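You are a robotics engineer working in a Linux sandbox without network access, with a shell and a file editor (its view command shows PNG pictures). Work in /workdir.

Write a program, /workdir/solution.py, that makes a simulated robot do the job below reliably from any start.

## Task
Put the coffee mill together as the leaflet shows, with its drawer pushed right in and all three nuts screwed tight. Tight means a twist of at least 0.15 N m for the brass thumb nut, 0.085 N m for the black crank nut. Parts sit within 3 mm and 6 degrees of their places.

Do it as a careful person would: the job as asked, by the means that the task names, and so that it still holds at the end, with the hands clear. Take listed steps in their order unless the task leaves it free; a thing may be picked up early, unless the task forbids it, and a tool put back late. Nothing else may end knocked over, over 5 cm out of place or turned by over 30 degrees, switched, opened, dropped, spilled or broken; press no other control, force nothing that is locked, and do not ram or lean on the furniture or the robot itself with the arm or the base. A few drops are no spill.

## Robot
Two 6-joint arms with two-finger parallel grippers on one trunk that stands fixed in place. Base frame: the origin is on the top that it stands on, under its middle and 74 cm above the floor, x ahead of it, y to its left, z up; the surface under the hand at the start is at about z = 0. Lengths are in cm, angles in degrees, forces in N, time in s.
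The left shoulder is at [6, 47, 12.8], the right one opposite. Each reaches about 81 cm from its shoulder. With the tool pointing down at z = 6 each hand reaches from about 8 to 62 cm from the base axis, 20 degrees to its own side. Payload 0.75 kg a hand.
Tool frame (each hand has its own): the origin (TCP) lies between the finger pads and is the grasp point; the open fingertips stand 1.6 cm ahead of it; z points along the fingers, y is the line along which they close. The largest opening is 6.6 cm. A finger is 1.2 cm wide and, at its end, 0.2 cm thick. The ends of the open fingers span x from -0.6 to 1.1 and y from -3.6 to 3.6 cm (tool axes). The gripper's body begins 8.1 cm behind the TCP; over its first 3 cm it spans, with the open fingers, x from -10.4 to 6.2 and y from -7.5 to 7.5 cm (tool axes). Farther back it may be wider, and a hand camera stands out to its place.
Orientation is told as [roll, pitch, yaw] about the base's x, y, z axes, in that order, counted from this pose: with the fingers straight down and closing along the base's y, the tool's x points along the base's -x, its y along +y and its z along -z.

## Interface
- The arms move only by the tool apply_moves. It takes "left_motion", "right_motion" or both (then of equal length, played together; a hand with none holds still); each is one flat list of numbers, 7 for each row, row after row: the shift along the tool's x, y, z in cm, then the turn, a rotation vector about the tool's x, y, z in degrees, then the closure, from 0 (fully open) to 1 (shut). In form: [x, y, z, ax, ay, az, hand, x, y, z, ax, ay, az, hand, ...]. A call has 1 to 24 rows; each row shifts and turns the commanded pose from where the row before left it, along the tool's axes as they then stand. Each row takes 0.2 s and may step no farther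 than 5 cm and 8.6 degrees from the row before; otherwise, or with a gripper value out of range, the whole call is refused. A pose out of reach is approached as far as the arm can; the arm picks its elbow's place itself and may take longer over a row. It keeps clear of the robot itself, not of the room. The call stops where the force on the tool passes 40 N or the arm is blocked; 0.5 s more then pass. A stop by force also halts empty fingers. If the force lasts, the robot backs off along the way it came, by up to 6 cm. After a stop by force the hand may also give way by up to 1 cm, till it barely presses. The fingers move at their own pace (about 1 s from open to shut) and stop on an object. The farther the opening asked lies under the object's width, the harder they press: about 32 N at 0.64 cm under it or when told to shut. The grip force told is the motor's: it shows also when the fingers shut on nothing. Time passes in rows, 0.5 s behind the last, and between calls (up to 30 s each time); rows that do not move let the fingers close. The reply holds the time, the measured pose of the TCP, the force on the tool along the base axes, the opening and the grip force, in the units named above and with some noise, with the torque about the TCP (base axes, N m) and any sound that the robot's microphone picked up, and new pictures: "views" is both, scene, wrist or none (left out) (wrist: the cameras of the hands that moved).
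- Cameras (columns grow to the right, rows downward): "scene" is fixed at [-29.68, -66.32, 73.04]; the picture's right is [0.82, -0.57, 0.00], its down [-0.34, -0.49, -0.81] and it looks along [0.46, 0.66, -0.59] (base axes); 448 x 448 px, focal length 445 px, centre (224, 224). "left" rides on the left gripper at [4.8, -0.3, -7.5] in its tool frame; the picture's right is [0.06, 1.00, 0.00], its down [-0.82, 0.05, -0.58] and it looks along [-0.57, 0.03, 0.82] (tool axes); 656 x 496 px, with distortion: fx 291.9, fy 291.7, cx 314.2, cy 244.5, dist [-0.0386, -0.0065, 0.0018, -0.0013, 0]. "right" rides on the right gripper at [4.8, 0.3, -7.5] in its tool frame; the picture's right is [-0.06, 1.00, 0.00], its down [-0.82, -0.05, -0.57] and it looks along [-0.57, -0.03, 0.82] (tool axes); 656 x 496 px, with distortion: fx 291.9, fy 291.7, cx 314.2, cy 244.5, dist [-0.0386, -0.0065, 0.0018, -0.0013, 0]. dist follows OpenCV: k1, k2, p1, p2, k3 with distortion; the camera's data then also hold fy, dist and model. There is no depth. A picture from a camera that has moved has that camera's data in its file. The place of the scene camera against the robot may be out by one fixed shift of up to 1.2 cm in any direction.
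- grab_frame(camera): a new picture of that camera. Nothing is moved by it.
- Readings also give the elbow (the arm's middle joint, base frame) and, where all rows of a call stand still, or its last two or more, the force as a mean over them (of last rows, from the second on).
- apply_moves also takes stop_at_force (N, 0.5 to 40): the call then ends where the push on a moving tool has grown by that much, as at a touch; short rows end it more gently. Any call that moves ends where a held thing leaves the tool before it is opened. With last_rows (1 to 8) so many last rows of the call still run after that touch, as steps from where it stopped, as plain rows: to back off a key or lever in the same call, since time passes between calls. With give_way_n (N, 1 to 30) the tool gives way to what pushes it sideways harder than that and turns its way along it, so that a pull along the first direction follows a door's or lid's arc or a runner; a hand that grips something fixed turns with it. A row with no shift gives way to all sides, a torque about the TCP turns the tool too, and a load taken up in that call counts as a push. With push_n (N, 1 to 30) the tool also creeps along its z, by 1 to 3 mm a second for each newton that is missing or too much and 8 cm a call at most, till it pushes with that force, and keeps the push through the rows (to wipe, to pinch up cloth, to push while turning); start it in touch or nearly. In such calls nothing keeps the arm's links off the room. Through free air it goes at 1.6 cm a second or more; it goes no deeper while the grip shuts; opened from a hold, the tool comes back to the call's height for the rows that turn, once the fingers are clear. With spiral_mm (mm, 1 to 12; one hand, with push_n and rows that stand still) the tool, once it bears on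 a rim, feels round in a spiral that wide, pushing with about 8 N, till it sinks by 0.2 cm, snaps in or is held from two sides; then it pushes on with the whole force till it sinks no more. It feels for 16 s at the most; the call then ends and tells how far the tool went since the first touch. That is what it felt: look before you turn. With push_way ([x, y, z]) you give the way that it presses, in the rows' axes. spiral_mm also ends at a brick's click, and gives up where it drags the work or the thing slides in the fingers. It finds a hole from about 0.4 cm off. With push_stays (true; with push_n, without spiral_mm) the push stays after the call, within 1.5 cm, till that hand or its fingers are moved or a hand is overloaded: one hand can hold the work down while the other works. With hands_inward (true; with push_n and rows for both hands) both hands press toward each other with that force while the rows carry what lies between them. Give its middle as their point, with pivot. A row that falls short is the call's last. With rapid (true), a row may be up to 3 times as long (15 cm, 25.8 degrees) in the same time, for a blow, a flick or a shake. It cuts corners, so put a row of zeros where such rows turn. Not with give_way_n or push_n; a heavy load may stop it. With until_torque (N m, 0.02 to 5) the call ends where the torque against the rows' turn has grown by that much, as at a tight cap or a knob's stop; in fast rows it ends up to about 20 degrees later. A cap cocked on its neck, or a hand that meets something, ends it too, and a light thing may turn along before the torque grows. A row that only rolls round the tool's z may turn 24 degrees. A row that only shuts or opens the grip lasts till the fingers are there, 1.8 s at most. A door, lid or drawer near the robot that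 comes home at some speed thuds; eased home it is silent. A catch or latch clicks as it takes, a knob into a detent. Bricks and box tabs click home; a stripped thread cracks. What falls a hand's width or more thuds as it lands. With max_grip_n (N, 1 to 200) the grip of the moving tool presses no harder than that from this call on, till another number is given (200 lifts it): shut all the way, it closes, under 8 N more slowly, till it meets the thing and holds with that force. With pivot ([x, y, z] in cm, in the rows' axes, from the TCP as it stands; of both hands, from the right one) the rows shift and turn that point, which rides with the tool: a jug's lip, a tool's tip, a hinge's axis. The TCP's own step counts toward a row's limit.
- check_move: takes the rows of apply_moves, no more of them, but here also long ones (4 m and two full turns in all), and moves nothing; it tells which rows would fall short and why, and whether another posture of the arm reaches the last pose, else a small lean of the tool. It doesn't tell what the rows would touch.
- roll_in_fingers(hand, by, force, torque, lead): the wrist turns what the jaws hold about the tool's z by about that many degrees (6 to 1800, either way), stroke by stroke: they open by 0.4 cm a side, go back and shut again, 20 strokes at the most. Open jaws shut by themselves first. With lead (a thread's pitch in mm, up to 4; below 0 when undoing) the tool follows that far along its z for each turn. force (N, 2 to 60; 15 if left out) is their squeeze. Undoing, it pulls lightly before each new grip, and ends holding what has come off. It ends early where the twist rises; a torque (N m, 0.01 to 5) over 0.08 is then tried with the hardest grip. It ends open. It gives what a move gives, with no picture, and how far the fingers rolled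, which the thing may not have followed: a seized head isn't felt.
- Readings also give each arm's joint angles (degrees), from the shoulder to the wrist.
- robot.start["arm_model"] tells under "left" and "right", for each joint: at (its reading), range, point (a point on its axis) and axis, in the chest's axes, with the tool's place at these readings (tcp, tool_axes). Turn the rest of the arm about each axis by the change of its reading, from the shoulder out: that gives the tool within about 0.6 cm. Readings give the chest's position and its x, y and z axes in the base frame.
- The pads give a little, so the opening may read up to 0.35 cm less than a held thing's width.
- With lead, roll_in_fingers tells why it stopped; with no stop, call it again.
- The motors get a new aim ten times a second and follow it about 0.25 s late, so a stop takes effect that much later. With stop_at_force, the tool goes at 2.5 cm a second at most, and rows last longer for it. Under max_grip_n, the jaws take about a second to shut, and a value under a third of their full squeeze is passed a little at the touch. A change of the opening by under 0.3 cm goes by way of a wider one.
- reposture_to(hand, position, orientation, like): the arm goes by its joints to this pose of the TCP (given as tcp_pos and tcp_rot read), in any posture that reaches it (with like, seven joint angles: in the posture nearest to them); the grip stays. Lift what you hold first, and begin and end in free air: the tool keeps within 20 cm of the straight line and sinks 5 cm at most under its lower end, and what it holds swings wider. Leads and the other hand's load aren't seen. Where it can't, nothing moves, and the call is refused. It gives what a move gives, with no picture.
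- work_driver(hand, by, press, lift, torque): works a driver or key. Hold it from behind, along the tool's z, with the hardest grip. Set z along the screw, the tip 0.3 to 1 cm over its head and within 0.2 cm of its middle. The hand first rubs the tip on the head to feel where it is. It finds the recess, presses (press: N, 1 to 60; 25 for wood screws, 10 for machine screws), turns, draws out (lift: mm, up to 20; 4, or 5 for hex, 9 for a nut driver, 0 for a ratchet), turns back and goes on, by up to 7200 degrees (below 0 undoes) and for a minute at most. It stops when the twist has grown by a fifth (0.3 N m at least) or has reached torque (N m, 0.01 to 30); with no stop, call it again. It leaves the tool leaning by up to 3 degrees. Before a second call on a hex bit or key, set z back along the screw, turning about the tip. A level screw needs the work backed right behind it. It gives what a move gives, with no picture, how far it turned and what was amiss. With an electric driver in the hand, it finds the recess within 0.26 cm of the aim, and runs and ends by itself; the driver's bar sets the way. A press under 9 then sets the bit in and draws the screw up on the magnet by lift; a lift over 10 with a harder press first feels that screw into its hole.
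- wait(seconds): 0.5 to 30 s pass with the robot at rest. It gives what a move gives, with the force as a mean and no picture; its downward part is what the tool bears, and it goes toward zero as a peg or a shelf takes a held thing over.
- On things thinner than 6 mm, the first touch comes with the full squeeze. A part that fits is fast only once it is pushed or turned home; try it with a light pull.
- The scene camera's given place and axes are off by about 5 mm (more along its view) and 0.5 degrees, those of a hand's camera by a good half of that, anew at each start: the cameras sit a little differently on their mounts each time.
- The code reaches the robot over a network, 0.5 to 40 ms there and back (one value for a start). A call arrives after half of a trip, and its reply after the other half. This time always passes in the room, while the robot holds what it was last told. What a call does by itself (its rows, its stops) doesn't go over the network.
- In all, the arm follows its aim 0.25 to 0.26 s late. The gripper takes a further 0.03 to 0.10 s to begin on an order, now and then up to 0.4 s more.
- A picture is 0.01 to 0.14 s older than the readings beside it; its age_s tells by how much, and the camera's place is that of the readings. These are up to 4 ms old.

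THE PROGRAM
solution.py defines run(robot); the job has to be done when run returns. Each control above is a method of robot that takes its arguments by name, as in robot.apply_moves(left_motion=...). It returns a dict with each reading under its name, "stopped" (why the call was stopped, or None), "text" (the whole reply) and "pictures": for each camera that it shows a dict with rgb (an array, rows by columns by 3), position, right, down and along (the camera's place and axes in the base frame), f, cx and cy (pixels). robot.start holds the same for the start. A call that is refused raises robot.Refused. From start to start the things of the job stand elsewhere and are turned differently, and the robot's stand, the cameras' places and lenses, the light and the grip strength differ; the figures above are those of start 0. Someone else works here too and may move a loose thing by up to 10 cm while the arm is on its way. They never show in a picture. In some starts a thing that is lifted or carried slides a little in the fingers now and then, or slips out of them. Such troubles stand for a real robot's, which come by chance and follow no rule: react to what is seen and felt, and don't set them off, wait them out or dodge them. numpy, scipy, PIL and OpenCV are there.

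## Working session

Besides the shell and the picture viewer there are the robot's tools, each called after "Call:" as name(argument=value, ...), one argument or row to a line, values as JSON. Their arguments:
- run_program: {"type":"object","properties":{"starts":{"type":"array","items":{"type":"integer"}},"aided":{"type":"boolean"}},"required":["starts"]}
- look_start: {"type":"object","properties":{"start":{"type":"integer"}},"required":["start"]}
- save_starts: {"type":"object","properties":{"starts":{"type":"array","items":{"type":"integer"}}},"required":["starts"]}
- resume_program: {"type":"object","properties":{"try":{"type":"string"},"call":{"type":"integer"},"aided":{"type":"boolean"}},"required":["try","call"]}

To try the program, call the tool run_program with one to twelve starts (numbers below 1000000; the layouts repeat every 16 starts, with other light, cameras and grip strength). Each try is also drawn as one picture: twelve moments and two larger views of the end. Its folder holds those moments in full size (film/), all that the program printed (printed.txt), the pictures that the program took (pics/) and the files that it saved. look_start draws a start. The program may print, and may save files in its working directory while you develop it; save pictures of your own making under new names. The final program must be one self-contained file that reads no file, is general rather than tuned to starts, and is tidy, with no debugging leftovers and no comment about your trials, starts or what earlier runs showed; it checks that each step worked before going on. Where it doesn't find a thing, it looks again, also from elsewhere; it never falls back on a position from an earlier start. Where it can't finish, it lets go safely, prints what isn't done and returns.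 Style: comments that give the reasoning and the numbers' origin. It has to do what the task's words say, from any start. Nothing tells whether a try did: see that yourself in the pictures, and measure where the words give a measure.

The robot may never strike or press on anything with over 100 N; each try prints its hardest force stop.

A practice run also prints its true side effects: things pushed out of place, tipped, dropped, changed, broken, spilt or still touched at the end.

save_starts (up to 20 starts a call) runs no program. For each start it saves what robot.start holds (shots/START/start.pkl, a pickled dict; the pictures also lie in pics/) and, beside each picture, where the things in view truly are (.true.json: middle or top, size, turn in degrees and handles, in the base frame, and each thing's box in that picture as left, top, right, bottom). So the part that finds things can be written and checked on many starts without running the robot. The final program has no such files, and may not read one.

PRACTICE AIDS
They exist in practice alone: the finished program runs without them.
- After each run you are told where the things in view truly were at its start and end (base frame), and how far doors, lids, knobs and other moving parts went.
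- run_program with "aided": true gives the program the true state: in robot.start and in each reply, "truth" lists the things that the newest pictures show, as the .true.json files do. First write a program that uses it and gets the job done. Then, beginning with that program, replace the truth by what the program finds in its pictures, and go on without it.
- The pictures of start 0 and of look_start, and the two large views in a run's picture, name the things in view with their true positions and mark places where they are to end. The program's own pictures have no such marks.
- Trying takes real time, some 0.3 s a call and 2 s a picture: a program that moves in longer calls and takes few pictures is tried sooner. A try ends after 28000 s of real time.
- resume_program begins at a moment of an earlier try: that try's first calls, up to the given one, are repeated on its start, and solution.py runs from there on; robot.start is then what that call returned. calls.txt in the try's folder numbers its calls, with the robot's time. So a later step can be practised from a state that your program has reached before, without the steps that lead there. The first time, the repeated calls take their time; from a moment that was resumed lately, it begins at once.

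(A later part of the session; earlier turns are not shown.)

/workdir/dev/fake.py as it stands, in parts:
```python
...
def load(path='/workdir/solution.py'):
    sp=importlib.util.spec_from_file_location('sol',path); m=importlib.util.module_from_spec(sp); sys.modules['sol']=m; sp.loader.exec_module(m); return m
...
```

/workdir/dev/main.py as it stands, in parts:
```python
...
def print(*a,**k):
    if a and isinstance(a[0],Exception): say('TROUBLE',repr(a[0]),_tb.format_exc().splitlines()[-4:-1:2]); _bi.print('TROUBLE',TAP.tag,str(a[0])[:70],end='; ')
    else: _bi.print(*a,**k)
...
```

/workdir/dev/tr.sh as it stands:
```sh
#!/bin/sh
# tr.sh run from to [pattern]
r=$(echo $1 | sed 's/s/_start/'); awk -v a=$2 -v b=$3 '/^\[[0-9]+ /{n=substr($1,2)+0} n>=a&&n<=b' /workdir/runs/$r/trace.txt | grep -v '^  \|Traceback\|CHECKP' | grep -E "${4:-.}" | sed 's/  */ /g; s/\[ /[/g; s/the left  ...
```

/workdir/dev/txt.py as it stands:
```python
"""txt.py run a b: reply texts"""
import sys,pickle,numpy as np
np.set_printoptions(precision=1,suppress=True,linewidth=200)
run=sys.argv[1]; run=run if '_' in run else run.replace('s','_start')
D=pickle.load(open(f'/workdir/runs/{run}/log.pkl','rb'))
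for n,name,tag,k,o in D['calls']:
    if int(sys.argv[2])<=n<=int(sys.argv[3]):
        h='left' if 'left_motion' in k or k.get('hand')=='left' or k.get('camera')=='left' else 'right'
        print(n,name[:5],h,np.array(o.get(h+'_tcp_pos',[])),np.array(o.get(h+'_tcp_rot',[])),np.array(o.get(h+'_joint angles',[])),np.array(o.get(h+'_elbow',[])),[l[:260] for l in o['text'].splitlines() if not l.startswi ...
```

Call:
run_program(
  starts=[29,31,27,26,18,23,20,21],
  aided=true,
)

```text
start 29: the program ran to its end; ended at 1190 s after 902 calls; force stops 0; side effects: none; picture: runs/026_start29/film.png
truly, at the start (base frame, cm): small grounds drawer middle [10.3, 17.7, 2.4], turned -86.0 degrees; steel burr spindle middle [5.6, 29.0, 6.6], turned -73.0 degrees; grey ring burr middle [16.4, 30.1, 1.1], turned -88.0 degrees; green iron hopper middle [25.7, 21.5, 2.0], turned -90.0 degrees; white bearing bush middle [13.1, -29.0, 1.0], turned -63.0 degrees; brass hopper cover middle [20.6, -12.6, 0.6], turned -78.0 degrees; black notched collar middle [20.5, -24.7, 0.5], turned -89.0 degrees; balanced steel crank middle [10.5, -14.3, 1.6], turned -83.0 degrees; brass thumb nut middle [8.1, 2.5, 1.3], turned -94.0 degrees; brass thumb nut middle [-0.4, -10.0, 1.3], turned -121.0 degrees; black crank nut middle [3.5, -27.8, 1.0], turned -62.0 degrees; leaflet middle [40.6, -24.2, 13.3], turned -94.0 degrees; cherry mill case middle [18.5, 2.0, 5.9], turned -90.0 degrees; beech spindle block middle [5.6, 29.0, 0.9], turned -73.0 degrees
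truly, at the end (base frame, cm): small grounds drawer middle [16.1, -0.2, 3.6], turned -91.0 degrees; green iron hopper middle [18.6, -0.3, 12.0], turned 134.0 degrees; brass hopper cover middle [18.6, -0.3, 14.6], turned 27.0 degrees; black notched collar middle [18.7, -0.3, 15.7], turned -95.0 degrees; balanced steel crank middle [18.6, -1.3, 17.6], turned -93.0 degrees; brass thumb nut middle [24.1, -6.0, 11.8], turned -163.0 degrees; brass thumb nut middle [13.1, 5.4, 11.8], turned -97.0 degrees; black crank nut middle [18.7, -0.3, 18.2], turned -69.0 degrees; leaflet middle [40.6, -24.2, 13.3], turned -94.0 degrees; beech spindle block middle [5.6, 29.2, 0.9], turned -73.0 degrees
TROUBLE parts within reach the mill is not where it was; TROUBLE parts within reach the mill is not where it was; The mill is put together.
t 1190

start 31: the program ran to its end; ended at 1079 s after 842 calls; force stops 0; side effects: none; picture: runs/026_start31/film.png
truly, at the start (base frame, cm): small grounds drawer middle [2.0, 9.9, 2.4], turned -91.0 degrees; steel burr spindle middle [5.7, 30.8, 6.6], turned -106.0 degrees; grey ring burr middle [16.1, 29.6, 1.1], turned -89.0 degrees; green iron hopper middle [25.9, 22.2, 2.0], turned -88.0 degrees; white bearing bush middle [15.5, -32.7, 1.0], turned -91.0 degrees; brass hopper cover middle [22.0, -16.7, 0.6], turned -73.0 degrees; black notched collar middle [21.1, -29.0, 0.5], turned -75.0 degrees; balanced steel crank middle [11.6, -15.4, 1.6], turned -81.0 degrees; brass thumb nut middle [3.1, -12.6, 1.3], turned -124.0 degrees; brass thumb nut middle [5.1, -20.4, 1.3], turned -96.0 degrees; black crank nut middle [6.9, -27.6, 1.0], turned -75.0 degrees; leaflet middle [39.7, -23.1, 13.3], turned -92.0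 degrees; beech spindle block middle [5.7, 30.8, 0.9], turned -106.0 degrees
truly, at the end (base frame, cm): small grounds drawer middle [15.7, 0.0, 3.6], turned -92.0 degrees; green iron hopper middle [18.1, -0.1, 12.0], turned 134.0 degrees; brass hopper cover middle [18.1, -0.1, 14.6], turned -45.0 degrees; black notched collar middle [18.1, 0.0, 15.7], turned -95.0 degrees; balanced steel crank middle [18.3, -1.1, 17.6], turned -82.0 degrees; brass thumb nut middle [12.8, 5.7, 11.8], turned -109.0 degrees; brass thumb nut middle [23.6, -5.9, 11.8], turned -86.0 degrees; black crank nut middle [18.2, 0.0, 18.2], turned -86.0 degrees; leaflet middle [39.7, -23.1, 13.3], turned -92.0 degrees; beech spindle block middle [5.7, 30.8, 0.9], turned -106.0 degrees
The mill is put together.
t 1079

start 27: the program ran to its end; ended at 448 s after 526 calls; force stops 0; side effects: none; picture: runs/026_start27/film.png
truly, at the start (base frame, cm): small grounds drawer middle [13.0, 17.1, 2.4], turned -65.0 degrees; steel burr spindle middle [5.0, 30.6, 6.6], turned -95.0 degrees; grey ring burr middle [24.6, 31.8, 1.1], turned -61.0 degrees; green iron hopper middle [34.5, 16.1, 2.0], turned -87.0 degrees; white bearing bush middle [3.1, -26.4, 1.0], turned -53.0 degrees; brass hopper cover middle [21.6, -16.6, 0.6], turned -114.0 degrees; black notched collar middle [23.3, -28.1, 0.5], turned -75.0 degrees; balanced steel crank middle [10.0, -15.1, 1.6], turned -100.0 degrees; brass thumb nut middle [7.9, -5.3, 1.3], turned -96.0 degrees; brass thumb nut middle [-2.9, -17.2, 1.3], turned -65.0 degrees; black crank nut middle [7.8, -29.9, 1.0], turned -64.0 degrees; leaflet middle [40.0, -24.1, 13.3], turned -89.0 degrees; beech spindle block middle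 [5.0, 30.6, 0.9], turned -95.0 degrees
truly, at the end (base frame, cm): small grounds drawer middle [16.1, 0.0, 3.6], turned -91.0 degrees; steel burr spindle middle [18.6, -0.1, 12.2], turned 150.0 degrees; grey ring burr middle [18.6, -0.1, 9.7], turned -107.0 degrees; green iron hopper middle [18.6, -0.2, 12.0], turned 134.0 degrees; white bearing bush middle [3.1, -26.4, 1.0], turned -53.0 degrees; brass hopper cover middle [21.6, -16.6, 0.6], turned -114.0 degrees; black notched collar middle [23.3, -28.1, 0.5], turned -75.0 degrees; balanced steel crank middle [10.0, -15.1, 1.6], turned -100.0 degrees; brass thumb nut middle [7.9, -5.3, 1.3], turned -96.0 degrees; brass thumb nut middle [-2.9, -17.2, 1.3], turned -65.0 degrees; black crank nut middle [7.8, -29.9, 1.0], turned -64.0 degrees; leaflet middle [40.0, -24.1, 13.3], turned -89.0 degrees; beech spindle block middle [4.9, 30.7, 0.9], turned -95.0 degrees
TROUBLE first thumb nut the thumb nut could not be picked up; TROUBLE first thumb nut the thumb nut could not be picked up; TROUBLE first thumb nut the thumb nut could not be picked up; TROUBLE first thumb nut the thumb nut could not be picked up; TROUBLE first thumb nut the thumb nut could not be picked up; TROUBLE first thumb nut the thumb nut could not be picked up; Not done: first thumb nut, second thumb nut, bush, cover, collar, crank, crank nut, hands clear
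t 448

start 26: the program ran to its end; ended at 2999 s after 20495 calls; force stops 0; side effects: mill nut1 is still touched; picture: runs/026_start26/film.png
truly, at the start (base frame, cm): small grounds drawer middle [9.8, 18.4, 2.4], turned -101.0 degrees; steel burr spindle middle [0.0, 31.0, 6.6], turned -92.0 degrees; grey ring burr middle [8.6, 28.4, 1.1], turned -94.0 degrees; green iron hopper middle [24.8, 21.9, 2.0], turned -98.0 degrees; white bearing bush middle [25.3, -27.2, 1.0], turned -113.0 degrees; brass hopper cover middle [36.3, -2.5, 0.6], turned -111.0 degrees; black notched collar middle [25.1, -15.7, 0.5], turned -101.0 degrees; balanced steel crank middle [14.0, -18.2, 1.6], turned -95.0 degrees; brass thumb nut middle [1.9, -7.5, 1.3], turned -65.0 degrees; brass thumb nut middle [0.9, -16.3, 1.3], turned -61.0 degrees; black crank nut middle [9.8, -31.6, 1.0], turned -85.0 degrees; leaflet middle [40.8, -31.3, 13.3], turned -93.0 degrees; cherry mill case middle [18.5, 2.0, 5.9], turned -90.0 degrees
truly, at the end (base frame, cm): small grounds drawer middle [15.6, 0.0, 3.6], turned -89.0 degrees; steel burr spindle middle [18.1, 0.0, 12.2], turned -152.0 degrees; grey ring burr middle [18.1, -0.1, 9.7], turned -107.0 degrees; green iron hopper middle [18.0, 0.0, 12.0], turned 136.0 degrees; white bearing bush middle [25.3, -27.2, 1.0], turned -113.0 degrees; brass hopper cover middle [36.3, -2.5, 0.6], turned -111.0 degrees; black notched collar middle [25.1, -15.7, 0.5], turned -101.0 degrees; balanced steel crank middle [14.0, -18.2, 1.6], turned -95.0 degrees; brass thumb nut middle [1.8, -7.6, 1.3], turned -61.0 degrees; brass thumb nut middle [0.9, -16.3, 1.3], turned -61.0 degrees; black crank nut middle [9.8, -31.6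, 1.0], turned -85.0 degrees; cherry mill case middle [18.1, 0.0, 5.9], turned -89.0 degrees; beech spindle block middle [0.0, 31.1, 0.9], turned -92.0 degrees; leaflet middle [40.8, -31.3, 13.3], turned -93.0 degrees
TROUBLE first thumb nut the right arm falls short of its way; TROUBLE first thumb nut the right arm falls short of its way; TROUBLE first thumb nut there is no room to put the thumb nut down; TROUBLE first thumb nut there is no room to put the thumb nut down; TROUBLE first thumb nut there is no room to put the thumb nut down; TROUBLE first thumb nut there is no room to put the thumb nut down; TROUBLE first thumb nut there is no room to put the thumb nut down; TROUBLE first thumb nut there is no room to put the thumb nut down; TROUBLE first thumb nut there is no room to put the thumb nut down; TROUBLE first thumb nut there is no room to put the thumb nut down; TROUBLE first thumb nut there is no room to put the thumb nut down; TROUBLE first thumb nut there is no room to put the thumb nut down; Not done: first thumb nut, second thumb nut, bush, cover, collar, crank, crank nut, hands clear
t 2739

start 18: the program ran to its end; ended at 1070 s after 939 calls; force stops 0; side effects: none; picture: runs/026_start18/film.png
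truly, at the start (base frame, cm): small grounds drawer middle [12.5, 11.9, 2.4], turned -85.0 degrees; steel burr spindle middle [4.1, 23.8, 6.6], turned -113.0 degrees; grey ring burr middle [25.4, 14.4, 1.1], turned -57.0 degrees; green iron hopper middle [38.1, 8.9, 2.0], turned -70.0 degrees; white bearing bush middle [2.5, -23.0, 1.0], turned -126.0 degrees; brass hopper cover middle [23.8, -19.0, 0.6], turned -105.0 degrees; black notched collar middle [23.4, -31.6, 0.5], turned -65.0 degrees; balanced steel crank middle [9.7, -19.9, 1.6], turned -76.0 degrees; brass thumb nut middle [6.6, -5.8, 1.3], turned -68.0 degrees; brass thumb nut middle [-2.9, -23.2, 1.3], turned -85.0 degrees; black crank nut middle [4.9, -29.9, 1.0], turned -62.0 degrees; leaflet middle [41.1, -27.5, 13.3], turned -91.0 degrees; cherry mill case middle [18.5, -3.0, 5.9], turned -90.0 degrees
truly, at the end (base frame, cm): small grounds drawer middle [15.9, -1.0, 3.6], turned -90.0 degrees; green iron hopper middle [18.4, -1.0, 12.0], turned 135.0 degrees; brass hopper cover middle [18.4, -1.0, 14.6], turned -90.0 degrees; black notched collar middle [18.5, -0.9, 15.7], turned -41.0 degrees; balanced steel crank middle [18.5, -1.9, 17.6], turned -88.0 degrees; brass thumb nut middle [12.8, 4.6, 11.8], turned 126.0 degrees; brass thumb nut middle [24.0, -6.6, 11.8], turned -144.0 degrees; black crank nut middle [18.5, -0.9, 18.2], turned 49.0 degrees; leaflet middle [41.1, -27.5, 13.3], turned -91.0 degrees; beech spindle block middle [4.2, 24.0, 0.9], turned -113.0 degrees
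The mill is put together.
t 1070

start 23: the program ran to its end; ended at 1191 s after 1098 calls; force stops 0; side effects: none; picture: runs/026_start23/film.png
truly, at the start (base frame, cm): small grounds drawer middle [8.5, 13.4, 2.4], turned -105.0 degrees; steel burr spindle middle [-1.2, 24.5, 6.6], turned -82.0 degrees; grey ring burr middle [23.1, 17.6, 1.1], turned -91.0 degrees; green iron hopper middle [34.9, 6.2, 2.0], turned -84.0 degrees; white bearing bush middle [-0.2, -26.0, 1.0], turned -73.0 degrees; brass hopper cover middle [23.6, -18.7, 0.6], turned -89.0 degrees; black notched collar middle [19.5, -30.8, 0.5], turned -76.0 degrees; balanced steel crank middle [15.1, -20.3, 1.6], turned -100.0 degrees; brass thumb nut middle [6.5, -5.8, 1.3], turned -89.0 degrees; brass thumb nut middle [7.1, -27.2, 1.3], turned -122.0 degrees; black crank nut middle [4.6, -19.3, 1.0], turned -69.0 degrees; leaflet middle [42.1, -33.1, 13.3], turned -88.0 degrees; cherry mill case middle [18.5, -3.0, 5.9], turned -90.0 degrees
truly, at the end (base frame, cm): small grounds drawer middle [15.7, 0.4, 3.6], turned -95.0 degrees; green iron hopper middle [18.2, 0.2, 12.0], turned 130.0 degrees; brass hopper cover middle [18.2, 0.2, 14.6], turned -65.0 degrees; black notched collar middle [18.3, 0.3, 15.7], turned -47.0 degrees; balanced steel crank middle [18.2, -0.8, 17.6], turned -92.0 degrees; brass thumb nut middle [13.1, 6.3, 11.8], turned -143.0 degrees; brass thumb nut middle [23.2, -5.9, 11.8], turned -130.0 degrees; black crank nut middle [18.3, 0.3, 18.2], turned -91.0 degrees; leaflet middle [42.1, -33.1, 13.3], turned -88.0 degrees; beech spindle block middle [-1.1, 24.7, 0.9], turned -82.0 degrees
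TROUBLE parts within reach the mill is not where it was; TROUBLE drawer right in the right arm has no clear way to [ 6.6 -8.3  8.3]; The mill is put together.
t 1191

start 20: the program ran to its end; ended at 501 s after 988 calls; force stops 0; side effects: none; picture: runs/026_start20/film.png
truly, at the start (base frame, cm): small grounds drawer middle [6.3, 16.7, 2.4], turned -83.0 degrees; steel burr spindle middle [4.7, 27.3, 6.6], turned -115.0 degrees; grey ring burr middle [14.2, 27.4, 1.1], turned -72.0 degrees; green iron hopper middle [32.3, 24.0, 2.0], turned -91.0 degrees; white bearing bush middle [11.7, -28.3, 1.0], turned -101.0 degrees; brass hopper cover middle [23.2, -17.0, 0.6], turned -92.0 degrees; black notched collar middle [20.3, -29.6, 0.5], turned -109.0 degrees; balanced steel crank middle [12.1, -15.1, 1.6], turned -123.0 degrees; brass thumb nut middle [7.3, -5.5, 1.3], turned -63.0 degrees; brass thumb nut middle [-1.1, -18.9, 1.3], turned -72.0 degrees; black crank nut middle [1.1, -25.0, 1.0], turned -54.0 degrees; leaflet middle [41.3, -30.7, 13.3], turned -91.0 degrees
truly, at the end (base frame, cm): small grounds drawer middle [15.6, -0.1, 3.6], turned -90.0 degrees; steel burr spindle middle [18.1, -0.1, 12.2], turned -90.0 degrees; grey ring burr middle [18.1, -0.1, 9.7], turned -120.0 degrees; green iron hopper middle [18.1, -0.1, 12.0], turned 135.0 degrees; white bearing bush middle [11.7, -28.3, 1.0], turned -101.0 degrees; brass hopper cover middle [23.2, -17.0, 0.6], turned -92.0 degrees; black notched collar middle [20.3, -29.6, 0.5], turned -109.0 degrees; balanced steel crank middle [12.1, -15.1, 1.6], turned -123.0 degrees; brass thumb nut middle [7.3, -5.5, 1.3], turned -63.0 degrees; brass thumb nut middle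 [-1.1, -18.9, 1.3], turned -72.0 degrees; black crank nut middle [1.1, -25.0, 1.0], turned -54.0 degrees; leaflet middle [41.3, -30.7, 13.3], turned -91.0 degrees; beech spindle block middle [4.7, 27.4, 0.9], turned -115.0 degrees
TROUBLE hopper stopped in row 10 (left hand): the held thing left the tool; the comma; TROUBLE hopper the hopper has left the fingers; TROUBLE first thumb nut the thumb nut could not be picked up; TROUBLE first thumb nut the thumb nut could not be picked up; TROUBLE first thumb nut the thumb nut could not be picked up; TROUBLE first thumb nut the thumb nut could not be picked up; TROUBLE first thumb nut the thumb nut could not be picked up; TROUBLE first thumb nut the thumb nut could not be picked up; Not done: first thumb nut, second thumb nut, bush, cover, collar, crank, crank nut, hands clear
t 501

start 21: the program ran to its end; ended at 1222 s after 1074 calls; force stops 0; side effects: none; picture: runs/026_start21/film.png
truly, at the start (base frame, cm): small grounds drawer middle [13.4, 17.6, 2.4], turned -92.0 degrees; steel burr spindle middle [6.0, 34.6, 6.6], turned -58.0 degrees; grey ring burr middle [20.0, 29.2, 1.1], turned -60.0 degrees; green iron hopper middle [37.1, 13.5, 2.0], turned -57.0 degrees; brass hopper cover middle [19.8, -15.0, 0.6], turned -101.0 degrees; black notched collar middle [21.4, -30.6, 0.5], turned -115.0 degrees; balanced steel crank middle [9.2, -15.8, 1.6], turned -111.0 degrees; brass thumb nut middle [1.1, -8.9, 1.3], turned -82.0 degrees; brass thumb nut middle [-3.6, -15.8, 1.3], turned -87.0 degrees; black crank nut middle [9.2, -31.5, 1.0], turned -80.0 degrees; leaflet middle [41.3, -21.9, 13.3], turned -87.0 degrees; beech spindle block middle [6.0, 34.6, 0.9], turned -58.0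 degrees
truly, at the end (base frame, cm): small grounds drawer middle [15.8, 0.0, 3.6], turned -92.0 degrees; green iron hopper middle [18.3, -0.2, 12.0], turned -47.0 degrees; brass hopper cover middle [18.3, -0.2, 14.6], turned 49.0 degrees; black notched collar middle [18.4, -0.1, 15.7], turned -91.0 degrees; balanced steel crank middle [18.4, -1.1, 17.7], turned -88.0 degrees; brass thumb nut middle [12.8, 5.7, 11.8], turned -45.0 degrees; brass thumb nut middle [23.7, -5.8, 11.8], turned -118.0 degrees; black crank nut middle [18.4, -0.1, 18.2], turned -24.0 degrees; leaflet middle [41.3, -21.9, 13.3], turned -87.0 degrees; beech spindle block middle [5.8, 34.6, 0.9], turned -58.0 degrees
TROUBLE crank the right arm can't go straight to [17.9  0.4 20.1]; TROUBLE crank the crank lay wrong in the fingers; The mill is put together.
t 1222
```

```bash
cd /workdir; for s in 27 20; do echo == $s; sh dev/tr.sh 026s$s 0 130 'DONE|TROUBLE|move_case|put_down|reach_for|spot' | head -12; sh dev/tr.sh 026s$s 0 9999 'DONE hopper|TROUBLE|reach_for' | tail -22 | head -12; done; echo == 26; sh dev/tr.sh 026s26 300 700 | grep -A28 'DONE hopper' | cut -c1-220
```

```text
== 27
[62 62] DONE survey cpu 20
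[62 62] DONE parts within reach cpu 22
[91 107] move_case (21.02 1.95 0.00 y-24.3 t0.0) -> None (21.40 2.04 0.00 y-24.4 t0.0) TRUE [20.8, 2.2] y-114 t0 z0.0
[98 114] reach_for -> left (1.93 0.00 3.92 y0.0 t15.0)
[99 114] spot left drawer -> 0.18 (9.89 15.54 -0.08 y24.7 t0.0) 0.83 TRUE [13.0, 17.1] y-65 t0 z0.0
[104 118] spot left drawer -> 0.03 (9.92 15.54 -0.10 y24.7 t0.0) 0.74 TRUE [13.0, 17.1] y-65 t0 z0.0
[196 218] reach_for -> left (0.01 -0.01 7.52 y-30.0 t12.0)
[234 258] reach_for -> left (0.30 -0.17 2.68 y-30.0 t0.0)
[283 306] reach_for -> left (0.00 -0.35 4.58 y-90.0 t0.0)
[332 354] DONE hopper cpu 40
[349 360] reach_for -> None
[364 360] reach_for -> None
[364 360] TROUBLE Trouble('the thumb nut could not be picked up') [' ~~~~~~~~~^^^^^^^', ' raise Trouble(f"the {thing.name} could not be picked up")']
[381 374] reach_for -> None
[396 374] reach_for -> None
[396 374] TROUBLE Trouble('the thumb nut could not be picked up') [' ~~~~~~~~~^^^^^^^', ' raise Trouble(f"the {thing.name} could not be picked up")']
[413 389] reach_for -> None
[428 389] reach_for -> None
== 20
[61 60] DONE survey cpu 20
[61 60] DONE parts within reach cpu 22
[605 339] TROUBLE Trouble('the held thing left the tool; the commanded pose is now the measured one') [' ~~~~~~~~~~^^^^^^^^^^^^^^^^^^^', ' raise Trouble(stopped)']
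[606 340] TROUBLE Trouble('the hopper has left the fingers') [' ~~~~~~~~~~~~~~~^^^^^', ' raise Trouble(f"the {thing.name} has left the fingers")']
[619 353] reach_for -> left (0.09 -0.34 4.58 y-75.0 t0.0)
[662 395] DONE hopper cpu 62
[690 401] reach_for -> None
[716 401] reach_for -> None
[716 401] TROUBLE Trouble('the thumb nut could not be picked up') [' ~~~~~~~~~^^^^^^^', ' raise Trouble(f"the {thing.name} could not be picked up")']
[744 417] reach_for -> None
[770 417] reach_for -> None
[770 417] TROUBLE Trouble('the thumb nut could not be picked up') [' ~~~~~~~~~^^^^^^^', ' raise Trouble(f"the {thing.name} could not be picked up")']
[798 434] reach_for -> None
[824 434] reach_for -> None
== 26
[351 372] DONE hopper cpu 47
[358 385] reach_for -> right (0.09 -0.32 2.65 y-75.0 t12.0)
[359 385] spot right thumb nut -> 0.31 (1.30 -7.17 0.18 y1.7 t0.0) 0.75 TRUE [1.9, -7.5] y-65 t0 z0.0
[362 388] glide -> False (1.1, 1.5) [-0.02 0.04 1.61 0.1 -0.13 0.04] F [-0. 1. 5.]
[373 392] TROUBLE Trouble('the right arm falls short of its way') [' ~~~~~~~~~~^^^^^^^^^^^^^^^^^^^^', ' raise Trouble(stopped)']
[388 409] reach_for -> right (0.17 -0.62 2.54 y-75.0 t24.0)
[389 409] spot right thumb nut -> 0.04 (1.32 -7.21 0.28 y1.5 t0.0) 0.70 TRUE [1.9, -7.5] y-65 t0 z0.0
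[392 412] glide -> True (1.1, 1.5) [-0.11 0.04 0.96 -0.05 0.29 -0.08] F [-1. 1. 5.]
[393 412] spot right thumb nut -> 0.03 (1.32 -7.18 0.30 y2.1 t0.0) 0.75 TRUE [1.9, -7.5] y-65 t0 z0.0
[396 415] glide -> False (0,) [0.06 -0.11 0.42 0.16 -0.04 -0.51] F [0. 2. 5.]
[424 424] TROUBLE Trouble('the right arm falls short of its way') [' ~~~~~~~~~~^^^^^^^^^^^^^^^^^^^^', ' raise Trouble(stopped)']
[438 442] reach_for -> right (0.17 -0.62 2.54 y-75.0 t24.0)
[439 442] spot right thumb nut -> 0.01 (1.32 -7.18 0.30 y2.3 t0.0) 0.84 TRUE [1.9, -7.5] y-65 t0 z0.0
[442 444] glide -> True (1.1, 1.5) [0.17 0.05 1.15 -0.03 -0.21 -0.03] F [0. 2. 4.]
[443 444] spot right thumb nut -> 0.02 (1.31 -7.19 0.29 y1.6 t0.0) 0.77 TRUE [1.9, -7.5] y-65 t0 z0.0
[447 448] glide -> True (0,) [-0.12 0.03 0.05 0.34 0.14 0.41] F [0. 2. 4.]
[450 450] check_load -> fit 0.71/142 [-0.07 -0. -0.01 0.02 -0.35 0.1 ] w1.97 grasp [-0.48 0. 2.54] TRUE [1.8, -7.5] y-64 t0 z0.0
```

```bash
cd /workdir; echo == 29; W=230 sh dev/tr.sh 026s29 30 110 | head -50; echo == 23; W=230 sh dev/tr.sh 026s23 30 100 | head -30
```

```text
== 29
[61 63] DONE survey cpu 20
[66 100] sight -> (18.60 2.42 0.05 y0.9 t0.3) 0.83 TRUE [18.5, 2.0] y-90 t0 z0.0
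[73 107] glide -> True (0, 0.6) [0.06 0.02 0.03 0.11 -0.06 -0.08] F [0. -2. 4.]
[76 111] TROUBLE Trouble('the mill is not where it was') [" r=f(s,*a,**k); say(name,_show(a) if args else '','->',_show(r),*(extra(s,r,*a,**k) if extra else ())); return r", ' raise Trouble("the mill is not where it was")']
[85 124] find_case -> None (21.10 0.55 0.00 y-0.4 t0.0) TRUE [21.0, 0.3] y-91 t0 z0.0
[88 144] sight -> (21.07 0.73 0.07 y-0.4 t0.3) 0.83 TRUE [21.0, 0.3] y-91 t0 z0.0
[95 151] glide -> True (0, 0.6) [0.01 -0.05 0.01 -0.22 -0.01 -0.16] F [1. -2. 4.]
[98 155] TROUBLE Trouble('the mill is not where it was') [" r=f(s,*a,**k); say(name,_show(a) if args else '','->',_show(r),*(extra(s,r,*a,**k) if extra else ())); return r", ' raise Trouble("the mill is not where it was")']
[107 168] find_case -> None (21.92 0.01 0.00 y-1.1 t0.0) TRUE [21.8, -0.2] y-92 t0 z0.0
[110 185] sight -> (21.89 0.19 0.08 y-1.0 t0.4) 0.83 TRUE [21.8, -0.2] y-92 t0 z0.0
== 23
[62 59] DONE survey cpu 20
[67 94] sight -> (18.65 -2.73 0.04 y1.0 t0.1) 0.85 TRUE [18.5, -3.0] y-90 t0 z0.0
[74 101] glide -> True (0, 0.6) [-0.14 0.06 -0.16 -0.1 0.27 -0.1 ] F [-0. -2. 2.]
[77 104] TROUBLE Trouble('the mill is not where it was') [" r=f(s,*a,**k); say(name,_show(a) if args else '','->',_show(r),*(extra(s,r,*a,**k) if extra else ())); return r", ' raise Trouble("the mill is not where it was")']
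[86 119] find_case -> None (19.67 -3.12 0.00 y-1.1 t0.0) TRUE [19.6, -3.4] y-92 t0 z0.0
[89 131] sight -> (19.77 -3.11 -0.06 y-0.9 t0.2) 0.80 TRUE [19.6, -3.4] y-92 t0 z0.0
[96 138] glide -> True (0, 0.6) [0.07 -0.23 0.09 -0.39 -0.09 -0.02] F [3. -21. 1.]
[99 141] sight -> (20.75 -3.70 0.04 y-3.2 t0.1) 0.77 TRUE [20.6, -3.9] y-94 t0 z0.0
```

```bash
cd /workdir; python dev/txt.py 026s27 333 349 | cut -c1-330; echo; python dev/txt.py 026s26 356 374 | cut -c1-360; python dev/txt.py 026s26 393 398 | cut -c1-360;  python dev/txt.py 026s26 447 460 | cut -c1-360; sh dev/tr.sh 026s26 450 30000 | cut -c1-150 | head -20
```

```text
333 check left [] [] [] [] ['every row is in reach']
334 apply left [30.6 40.8 20.4] [ -2.2   1.7 -15.6] [ 12.4 -18.5   0.  113.8   2.1  86.6  -3.3] [ 2.3 47.9 43. ] []
335 check right [] [] [] [] ['every row is in reach']
336 check right [] [] [] [] ['every row is in reach']
337 check right [] [] [] [] []
338 check right [] [] [] [] ['every row is in reach']
339 check right [] [] [] [] ['every row is in reach']
340 check right [] [] [] [] []
341 check right [] [] [] [] ['every row is in reach']
342 check right [] [] [] [] ['every row is in reach']
343 check right [] [] [] [] []
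344 check right [] [] [] [] ['every row is in reach']
345 check right [] [] [] [] ['every row is in reach']
346 check right [] [] [] [] []
347 check right [] [] [] [] ['every row is in reach']
348 check right [] [] [] [] ['every row is in reach']
349 check right [] [] [] [] []

356 check right [] [] [] [] ['every row is in reach']
357 apply right [ 1.7 -7.   9. ] [  4.3  12.3 -71.5] [ 97.1   6.    0.  110.9  -2.3  50.2 170.3] [  4.9 -38.   42. ] []
358 apply right [ 1.6 -7.1  5.9] [  3.9  12.5 -71.5] [ 97.    8.7   0.  114.   -1.9  44.2 170. ] [  4.8 -36.9  41.5] []
359 grab_ right [] [] [] [] ['taken']
360 apply right [ 1.4 -6.3  6. ] [  3.3  13.4 -71.3] [ 96.6   9.5   0.  112.7  -0.6  43.9 168.6] [  4.8 -36.2  41.4] []
361 apply right [ 1.3 -6.5  5.1] [  2.9  13.6 -71.6] [ 96.6  10.1   0.  114.   -0.1  42.  168.6] [  4.7 -36.1  41.2] []
362 apply right [ 1.2 -6.4  4.6] [  3.3  13.6 -71.1] [ 97.   10.7   0.  114.2  -0.7  41.  168.9] [  4.8 -35.8  41.4] []
363 apply right [ 1.2 -6.4  4.6] [  3.4  13.6 -71. ] [ 97.   10.8   0.  114.2  -0.8  41.  168.9] [  4.4 -35.2  41.4] []
364 check right [] [] [] [] []
365 check right [] [] [] [] ['every row is in reach']
366 check right [] [] [] [] ['every row is in reach']
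367 check right [] [] [] [] ['every row is in reach']
368 check right [] [] [] [] ['every row is in reach']
369 check right [] [] [] [] []
370 check right [] [] [] [] ['every row is in reach']
371 check right [] [] [] [] ['every row is in reach']
372 check right [] [] [] [] ['every row is in reach']
373 apply right [ 1.2 -6.5  4.5] [  3.4  13.5 -71. ] [ 97.   10.8   0.  114.4  -0.8  40.9 168.9] [  4.4 -35.2  41.4] []
374 apply left [31.7 41.1 20.8] [ -1.5  -0.9 -14.7] [ 11.7 -18.4   0.  113.1   1.6  84.7  -3.2] [ 2.2 47.9 43.4] []
393 grab_ right [] [] [] [] ['taken']
394 apply right [ 1.1 -6.9  3.7] [  2.4  25.1 -71.9] [ 95.6   7.    0.  125.    7.4  23.1 161.7] [  5.4 -37.4  42. ] []
395 apply right [ 1.1 -7.   3.5] [  2.5  25.7 -72.5] [ 95.6   7.    0.  125.6   7.3  21.8 162.6] [  5.4 -37.4  42. ] []
396 apply right [ 1.1 -7.   3.5] [  2.5  25.7 -72.5] [ 95.7   7.    0.  125.6   7.3  21.8 162.6] [  5.3 -37.4  41.8] []
397 apply right [ 1.1 -7.   3.5] [  2.5  25.6 -72.5] [ 95.7   7.1   0.  125.6   7.2  21.8 162.6] [  5.2 -37.5  41.8] []
398 check right [] [] [] [] []
447 apply right [ 0.9 -6.9  3.1] [  2.5  25.7 -70.1] [ 95.2   7.9   0.  125.6  10.9  21.3 156.5] [  4.9 -37.2  41.4] []
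448 apply right [ 1. -7.  3.] [  2.3  25.4 -70.2] [ 95.2   7.9   0.  125.6  10.8  21.6 156.6] [  4.9 -37.2  41.4] []
449 apply right [ 1. -7.  3.] [  2.3  25.4 -70.2] [ 95.2   7.9   0.  125.6  10.8  21.6 156.7] [  4.9 -37.2  41.4] []
450 grab_ right [] [] [] [] ['taken']
451 check right [] [] [] [] []
452 check right [] [] [] [] []
453 check right [] [] [] [] []
454 check right [] [] [] [] []
455 check right [] [] [] [] []
456 check right [] [] [] [] []
457 check right [] [] [] [] []
458 check right [] [] [] [] []
459 check right [] [] [] [] []
460 check right [] [] [] [] []
[450 450] check_load -> fit 0.71/142 [-0.07 -0. -0.01 0.02 -0.35 0.1 ] w1.97 grasp [-0.48 0. 2.54] TRUE [1.8, -7.5] y-64 t0 z0.0
[2463 450] TROUBLE Trouble('there is no room to put the thumb nut down') [" r=f(s,*a,**k); say(name,_show(a) if args else '','->',_show(r),*(extra(s,r
[4478 692] TROUBLE Trouble('there is no room to put the thumb nut down') [" r=f(s,*a,**k); say(name,_show(a) if args else '','->',_show(r),*(extra(s,r
[6493 937] TROUBLE Trouble('there is no room to put the thumb nut down') [" r=f(s,*a,**k); say(name,_show(a) if args else '','->',_show(r),*(extra(s,r
[8507 1191] TROUBLE Trouble('there is no room to put the thumb nut down') [" r=f(s,*a,**k); say(name,_show(a) if args else '','->',_show(r),*(extra(s,
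[10505 1191] TROUBLE Trouble('there is no room to put the thumb nut down') [" r=f(s,*a,**k); say(name,_show(a) if args else '','->',_show(r),*(extra(s
[12503 1690] TROUBLE Trouble('there is no room to put the thumb nut down') [" r=f(s,*a,**k); say(name,_show(a) if args else '','->',_show(r),*(extra(s
[14501 1966] TROUBLE Trouble('there is no room to put the thumb nut down') [" r=f(s,*a,**k); say(name,_show(a) if args else '','->',_show(r),*(extra(s
[16499 2227] TROUBLE Trouble('there is no room to put the thumb nut down') [" r=f(s,*a,**k); say(name,_show(a) if args else '','->',_show(r),*(extra(s
[18497 2482] TROUBLE Trouble('there is no room to put the thumb nut down') [" r=f(s,*a,**k); say(name,_show(a) if args else '','->',_show(r),*(extra(s
[20495 2739] TROUBLE Trouble('there is no room to put the thumb nut down') [" r=f(s,*a,**k); say(name,_show(a) if args else '','->',_show(r),*(extra(s
```

```bash
cd /workdir; cat > dev/chk.py <<'EOF'
import sys,pickle,numpy as np
np.set_printoptions(precision=2,suppress=True,linewidth=200)
run=sys.argv[1].replace('s','_start'); D=pickle.load(open(f'/workdir/runs/{run}/log.pkl','rb'))
for n,name,tag,k,o in D['calls']:
    if any(int(a.split('-')[0])<=n<=int(a.split('-')[-1]) for a in sys.argv[2:]):
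        h='left' if 'left_motion' in k else 'right'
        t=[l for l in o['text'].splitlines() if 'short' in l or 'reach' in l or 'body' in l]
        R=np.reshape(k.get(h+'_motion',np.zeros(7)),(-1,7))
        if 'every row' not in o['text']: print(n,name[:5],h,np.array(o.get(h+'_tcp_pos',[])),'cl %.2f'%R[0,6],R[:,:3].sum(0),' | '.join(t)[:420])
EOF
python dev/chk.py 026s27 335-349; python dev/chk.py 026s26 356-373 394-398 447-452
```

```text
337 check right [] cl 0.00 [-44.91  -2.32  10.62] right hand would fall short: row 23, 24 (row 23: the arm would meet the robot's body; short by 0.9 cm and 0.0 degrees; no clear posture reaches the last pose from here)
340 check right [] cl 0.00 [ 6.52 45.67 14.64] right hand would fall short: row 24 (row 24: the arm would meet the robot's body; short by 2.5 cm and 0.0 degrees; no clear posture reaches the last pose from here)
343 check right [] cl 0.00 [-42.07  -1.72  14.68] right hand would fall short: row 24 (row 24: the arm would meet the robot's body; short by 2.6 cm and 0.0 degrees; no clear posture reaches the last pose from here)
346 check right [] cl 0.00 [ 9.41 45.7  10.59] right hand would fall short: row 23, 24 (row 23: the arm would meet the robot's body; short by 1.2 cm and 0.0 degrees; no clear posture reaches the last pose from here; it does with the tool turned by [14.0, 20.0, 18.0] degrees about the base axes)
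349 check right [] cl 0.00 [-44.91  -2.32  10.62] right hand would fall short: row 23, 24 (row 23: the arm would meet the robot's body; short by 0.9 cm and 0.0 degrees; no clear posture reaches the last pose from here)
357 apply right [ 1.66 -6.96  8.98] cl 0.00 [31.    8.43 11.94] 
358 apply right [ 1.59 -7.07  5.89] cl 0.00 [-0.7  -0.26  2.91] 
359 grab_ right [] cl 0.00 [0. 0. 0.] 
360 apply right [ 1.45 -6.29  5.99] cl 0.00 [ 1.3   0.2  -0.36] 
361 apply right [ 1.34 -6.49  5.07] cl 0.42 [-0.92 -0.55  1.23] 
362 apply right [ 1.2  -6.42  4.6 ] cl 0.42 [-0.19 -0.09  0.95] right hand out of reach, approached as far as the arm can: row 1 (row 1: the arm would meet the robot's body; short by 0.5 cm and 0.0 degrees)
363 apply right [ 1.21 -6.42  4.56] cl 0.42 [ 1.12  0.4  -3.62] right hand out of reach, approached as far as the arm can: row 1 (row 1: the arm would meet the robot's body; short by 1.5 cm and 1.0 degrees)
364 check right [] cl 0.00 [ 1.47  1.4  -2.38] right hand would fall short: row 1, 2, 3, 4, 5, 6, 7, 8, 9, 10, 11, 12, 13, 14, 15, 16, 17, 18, 19, 20, 21, 22, 23, 24 (row 1: the arm would meet the robot's body; short by 0.2 cm and 7.0 degrees; another posture of the arm reaches the last pose)
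369 check right [] cl 0.00 [6.14 1.84 0.81] right hand would fall short: row 24 (row 24: the arm would meet the robot's body; short by 0.6 cm and 0.0 degrees; no clear posture reaches the last pose from here; it does with the tool turned by [-8.0, 11.0, 5.0] degrees about the base axes)
373 apply right [ 1.21 -6.48  4.49] cl 0.00 [-0.04 -0.01 -2.38] right hand out of reach, approached as far as the arm can: row 1 (row 1: the arm would meet the robot's body; short by 2.2 cm and 1.0 degrees)
394 apply right [ 1.08 -6.93  3.72] cl 0.42 [-0.13  0.07  0.23] 
395 apply right [ 1.09 -7.01  3.54] cl 0.42 [-0.08 -0.06  0.21] 
396 apply right [ 1.09 -7.02  3.53] cl 0.42 [0.65 0.26 0.05] right hand out of reach, approached as far as the arm can: row 1 (row 1: the arm would meet the robot's body; short by 0.7 cm and 1.0 degrees)
397 apply right [ 1.1  -7.04  3.49] cl 0.42 [ 1.79  0.31 -3.07] right hand out of reach, approached as far as the arm can: row 1 (row 1: the arm would meet the robot's body; short by 1.6 cm and 1.0 degrees)
398 check right [] cl 0.00 [-0.05  0.76 -2.89] right hand would fall short: row 1, 2, 3, 4, 5, 6, 7, 8, 9, 10, 11, 12, 13, 14, 15, 16, 17, 18, 19, 20, 21, 22, 23, 24 (row 1: the arm would meet the robot's body; short by 0.1 cm and 6.0 degrees; another posture of the arm reaches the last pose)
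447 apply right [ 0.95 -6.92  3.11] cl 0.42 [-0.03 -0.19  0.24] 
448 apply right [ 1.   -7.02  3.01] cl 1.00 [0. 0. 0.] 
449 apply right [ 1.   -7.02  3.01] cl 1.00 [ 2.2   0.42 -3.26] right hand out of reach, approached as far as the arm can: row 1 (row 1: the arm would meet the robot's body; short by 2.2 cm and 2.0 degrees)
450 grab_ right [] cl 0.00 [0. 0. 0.] 
451 check right [] cl 1.00 [ 0.87  4.45 -6.5 ] right hand would fall short: row 1, 2, 3, 4, 5, 6, 7, 8, 9, 10, 11, 12, 13, 14, 15, 16, 17, 18, 19, 20, 21, 22, 23, 24 (row 1: the arm would meet the robot's body; short by 5.7 cm and 0.0 degrees; another posture of the arm reaches the last pose)
452 check right [] cl 1.00 [ 0.27  5.75 -6.38] right hand would fall short: row 1, 2, 3, 4, 5, 6, 7, 8, 9, 10, 11, 12, 13, 14, 15, 16, 17, 18, 19, 20, 21, 22, 23, 24 (row 1: the arm would meet the robot's body; short by 6.0 cm and 0.0 degrees; another posture of the arm reaches the last pose)
```

```bash
cd /workdir; ls -l --time-style=full-iso runs/026_*/trace.txt | cut -c30-; python - <<'EOF'
import pickle,numpy as np
np.set_printoptions(precision=2,suppress=True,linewidth=200)
for run,a,b in (('026_start29',72,77),('026_start29',94,99),('026_start29',116,126),('026_start23',73,78),('026_start23',95,108)):
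  D=pickle.load(open(f'/workdir/runs/{run}/log.pkl','rb')); print(run)
  for n,name,tag,k,o in D['calls']:
    if a<=n<=b and name=='apply_moves':
        h='left' if 'left_motion' in k else 'right'
        R=np.reshape(k[h+'_motion'],(-1,7))
        print(n,h,np.array(o[h+'_tcp_pos']),np.array(o[h+'_tcp_rot']),len(R),R[:,:6].sum(0),np.array(o[h+'_wrist_force']),o[h+'_width'],o['stopped'])
EOF
W=200 sh dev/tr.sh 026s29 110 135;  W=200 sh dev/tr.sh 026s23 99 300 'move_case|put_down|TROU|DONE|GAP|ENTER|room_for'; python dev/show.py -c3 -s0.6 -n 026s29:76,98 026s23:77
```

```text
7 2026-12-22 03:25:16.150306729 +0000 runs/026_start18/trace.txt
7 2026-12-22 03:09:52.681318556 +0000 runs/026_start20/trace.txt
0 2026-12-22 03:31:50.252455094 +0000 runs/026_start21/trace.txt
8 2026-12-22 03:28:27.985371929 +0000 runs/026_start23/trace.txt
0 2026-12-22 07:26:10.306054447 +0000 runs/026_start26/trace.txt
8 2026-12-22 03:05:44.629306686 +0000 runs/026_start27/trace.txt
0 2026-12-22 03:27:04.357367927 +0000 runs/026_start29/trace.txt
0 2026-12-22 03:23:33.625357842 +0000 runs/026_start31/trace.txt
026_start29
72 left [13.52  1.74 10.9 ] [ -1.7  -0.6 -88. ] 2 [ 0.03 -0.14  0.57  0.3   0.18 -0.  ] [0.3 1.  1.9] 6.59 None
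73 left [13.62  1.78 10.45] [ -1.5  -0.5 -88.2] 2 [ 0.04  0.2   0.47 -0.32  0.03  0.22] [ 0.2 -1.9  4.2] 6.59 None
74 left [13.59  1.81 10.39] [ -1.6  -0.5 -87.3] 1 [0. 0. 0. 0. 0. 0.] [-0.6  5.7  3.7] 4.66 None
75 left [16.04  0.19 10.42] [ -2.3   0.1 -88.8] 9 [-1.6   5.15 -0.58  0.06 -0.54 -0.1 ] [-12.4  17.9  -1. ] 4.66 None
77 left [16.77  0.19 10.41] [ -2.2  -0.3 -89.6] 1 [0. 0. 0. 0. 0. 0.] [-8.1 10.4 -1.4] 6.13 None
026_start29
94 left [16.    0.21 10.89] [ -1.7  -0.5 -89.3] 2 [-0.05 -0.08  0.44  0.31 -0.04 -0.25] [0.1 0.4 2.8] 6.62 None
95 left [16.05  0.11 10.44] [ -1.5  -0.9 -89.6] 2 [-0.    0.14  0.45 -0.35 -0.06  0.32] [ 0.6 -2.2  4.1] 6.62 None
96 left [16.09  0.21 10.3 ] [ -1.4  -0.5 -88.5] 1 [0. 0. 0. 0. 0. 0.] [-1.2 -0.9  5.4] 4.65 None
97 left [16.88 -0.3  10.3 ] [ -2.5  -0.1 -89.4] 7 [-0.47  3.24 -0.53  0.04 -0.56 -0.09] [-10.9  19.3  -2.3] 4.65 None
99 left [17.61 -0.33 10.34] [ -2.3  -0.4 -90.8] 1 [0. 0. 0. 0. 0. 0.] [-4.9  7.3  0.5] 6.12 None
026_start29
116 left [16.84 -0.36 11.06] [ -1.5  -0.6 -90.4] 2 [ 0.07  0.07  0.48 -0.35  0.   -0.33] [ 0.8 -2.2  4. ] 6.53 None
117 left [16.87 -0.26 10.65] [ -1.3  -1.  -90. ] 2 [-0.02 -0.01 -1.02 -0.3  -1.62 -0.18] [  4.  -15.9  -0.3] 6.53 None
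118 left [16.86 -0.24 10.4 ] [ -1.4  -0.6 -90. ] 2 [-0.19 -0.03  1.11  0.53  1.32  0.35] [-2.7 10.8 -1.3] 6.53 None
119 left [16.89 -0.23 10.39] [ -1.8  -0.6 -90. ] 1 [0. 0. 0. 0. 0. 0.] [-3.5  9.6  0.5] 4.68 None
120 left [16.95 -0.37 10.4 ] [ -2.3   0.2 -89.9] 4 [-0.11  2.23 -0.05 -0.15  0.   -0.08] [-11.1  21.    0. ] 4.68 None
122 left [18.01 -0.78 10.42] [ -2.5   0.  -91. ] 4 [-0.06  1.57 -0.06  0.11  0.14  0.18] [-11.1  18.5  -0.2] 4.68 None
124 left [18.05 -0.79 10.46] [ -2.9  -0.2 -91. ] 3 [ 0.32  0.76 -0.52 -0.04 -0.69 -0.74] [-9.4 -0.1  1.1] 4.68 None
126 left [18.14 -0.77 10.53] [ -3.5  -0.5 -91. ] 3 [ 0.27  0.57 -0.39  0.08 -0.51 -0.54] [-11.3   1.5  -0.5] 4.68 None
026_start23
73 left [13.32 -3.89 10.95] [  0.7  -1.1 -90.5] 2 [-0.   -0.01 -0.96 -0.31 -1.68  0.44] [  2.6 -19.1   0.2] 6.58 None
74 left [13.17 -3.89 10.36] [  0.3  -1.5 -90.5] 2 [ 0.06 -0.1   1.69  0.53  1.13 -0.33] [-0.3 -1.5  1.6] 6.58 None
75 left [13.3  -3.87 10.3 ] [  0.3  -1.5 -89.8] 1 [0. 0. 0. 0. 0. 0.] [ 1.6 -8.4  4.6] 4.62 None
76 left [14.49 -4.12 10.41] [ -0.6  -1.  -91.7] 7 [-0.19  4.03 -0.33 -0.17 -0.26  0.48] [-10.2  18.7  -2.9] 4.62 None
78 left [15.15 -4.14 10.5 ] [ -0.6  -1.3 -92.4] 1 [0. 0. 0. 0. 0. 0.] [-8.  16.5 -2.9] 6.11 None
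026_start23
95 left [14.43 -4.13 10.55] [  0.4  -0.5 -92.1] 2 [ 0.01  0.05  0.53 -0.16  0.09 -0.27] [-2.6 14.4 -2.4] 6.62 None
96 left [14.5  -4.43 10.52] [  0.7  -1.7 -92.3] 2 [-0.13 -0.09 -1.24 -0.46 -2.18  0.5 ] [  3.2 -21.    1.1] 6.62 None
97 left [14.42 -4.33 10.5 ] [  0.6  -1.5 -90.1] 1 [0. 0. 0. 0. 0. 0.] [ 0.2 -3.  -0.2] 4.68 None
98 left [15.4  -4.59 10.48] [ -0.2  -0.8 -92.4] 5 [-0.09  3.12  1.05  0.19  1.19 -0.07] [-9.  22.2 -0.2] 4.67 None
100 left [16.68 -4.56 10.57] [ -0.5  -1.  -93.1] 4 [ 0.4   1.87 -0.01  0.13 -0.02 -2.14] [-11.2  16.    0.9] 4.67 None
102 left [16.7  -4.65 10.52] [ -0.5  -1.8 -92.5] 3 [ 0.39  0.47 -1.08 -0.12 -1.38 -2.57] [ -2.1 -21.2  -0.1] 4.66 None
104 left [17.51 -4.21 10.52] [ -0.5  -2.1 -91.5] 3 [ 0.32  0.5  -0.   -0.13 -0.23 -1.82] [ -1.4 -24.9   0.4] 4.66 None
106 left [18.19 -4.01 10.51] [ -0.5  -2.1 -88.2] 1 [0. 0. 0. 0. 0. 0.] [ -0.8 -20.   -1.3] 6.16 None
107 left [20.41 -3.48 15.17] [  0.1  -2.4 -86.1] 5 [-0.34 -0.08 -4.46 -0.05 -0.42  0.45] [ 0.   0.4 -6.2] 6.08 None
[110 185] sight -> (21.89 0.19 0.08 y-1.0 t0.4) 0.83 TRUE [21.8, -0.2] y-92 t0 z0.0
[118 193] glide -> True (0, 0.6) [0. 0.07 -0.03 0.15 -0.05 0.14] F [-3. 11. -1.]
[121 196] sight -> (21.94 0.10 0.12 y-0.9 t0.4) 0.22 TRUE [21.8, -0.3] y-92 t0 z0.0
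[123 198] sight -> (22.99 -0.35 0.14 y-2.0 t0.5) 0.78 TRUE [22.9, -0.8] y-93 t0 z0.0
[125 200] sight -> (23.00 -0.37 0.16 y-1.9 t0.4) 0.77 TRUE [22.9, -0.8] y-93 t0 z0.0
[127 201] sight -> (23.03 -0.40 0.21 y-1.9 t0.1) 0.76 TRUE [22.9, -0.8] y-93 t1 z0.0
[130 204] sight -> (23.65 -0.25 0.12 y-3.4 t0.3) 0.87 TRUE [23.6, -0.6] y-94 t0 z0.0
[130 204] move_case (23.92 0.01 0.00 y-1.1 t0.0) -> None (23.59 -0.25 0.00 y-3.4 t0.0) TRUE [23.6, -0.6] y-94 t0 z0.0
[108 149] move_case (22.67 -3.12 0.00 y-1.1 t0.0) -> None (22.76 -3.24 0.00 y-2.7 t0.0) TRUE [22.6, -3.6] y-94 t0 z0.0
[143 187] put_down right -> None
[143 187] DONE parts within reach cpu 50
[146 187] room_for_drawer left -> (23.76 -4.24 0.00 y13.3 t0.0) (22.76 -3.24 0.00 y-2.7 t0.0)
[172 215] move_case (23.76 -4.24 0.00 y13.3 t0.0) -> None (23.48 -4.25 0.00 y13.7 t0.0) TRUE [23.3, -4.6] y-77 t0 z0.0
[207 255] ENTER [-15.01 0.08 1.32] [-0.2 0.9 -0.61] TRUE [12.7, -7.0] y-78 t1 z1.2 TRUE [23.3, -4.6] y-77 t0 z0.0
[216 264] DONE drawer cpu 56
```

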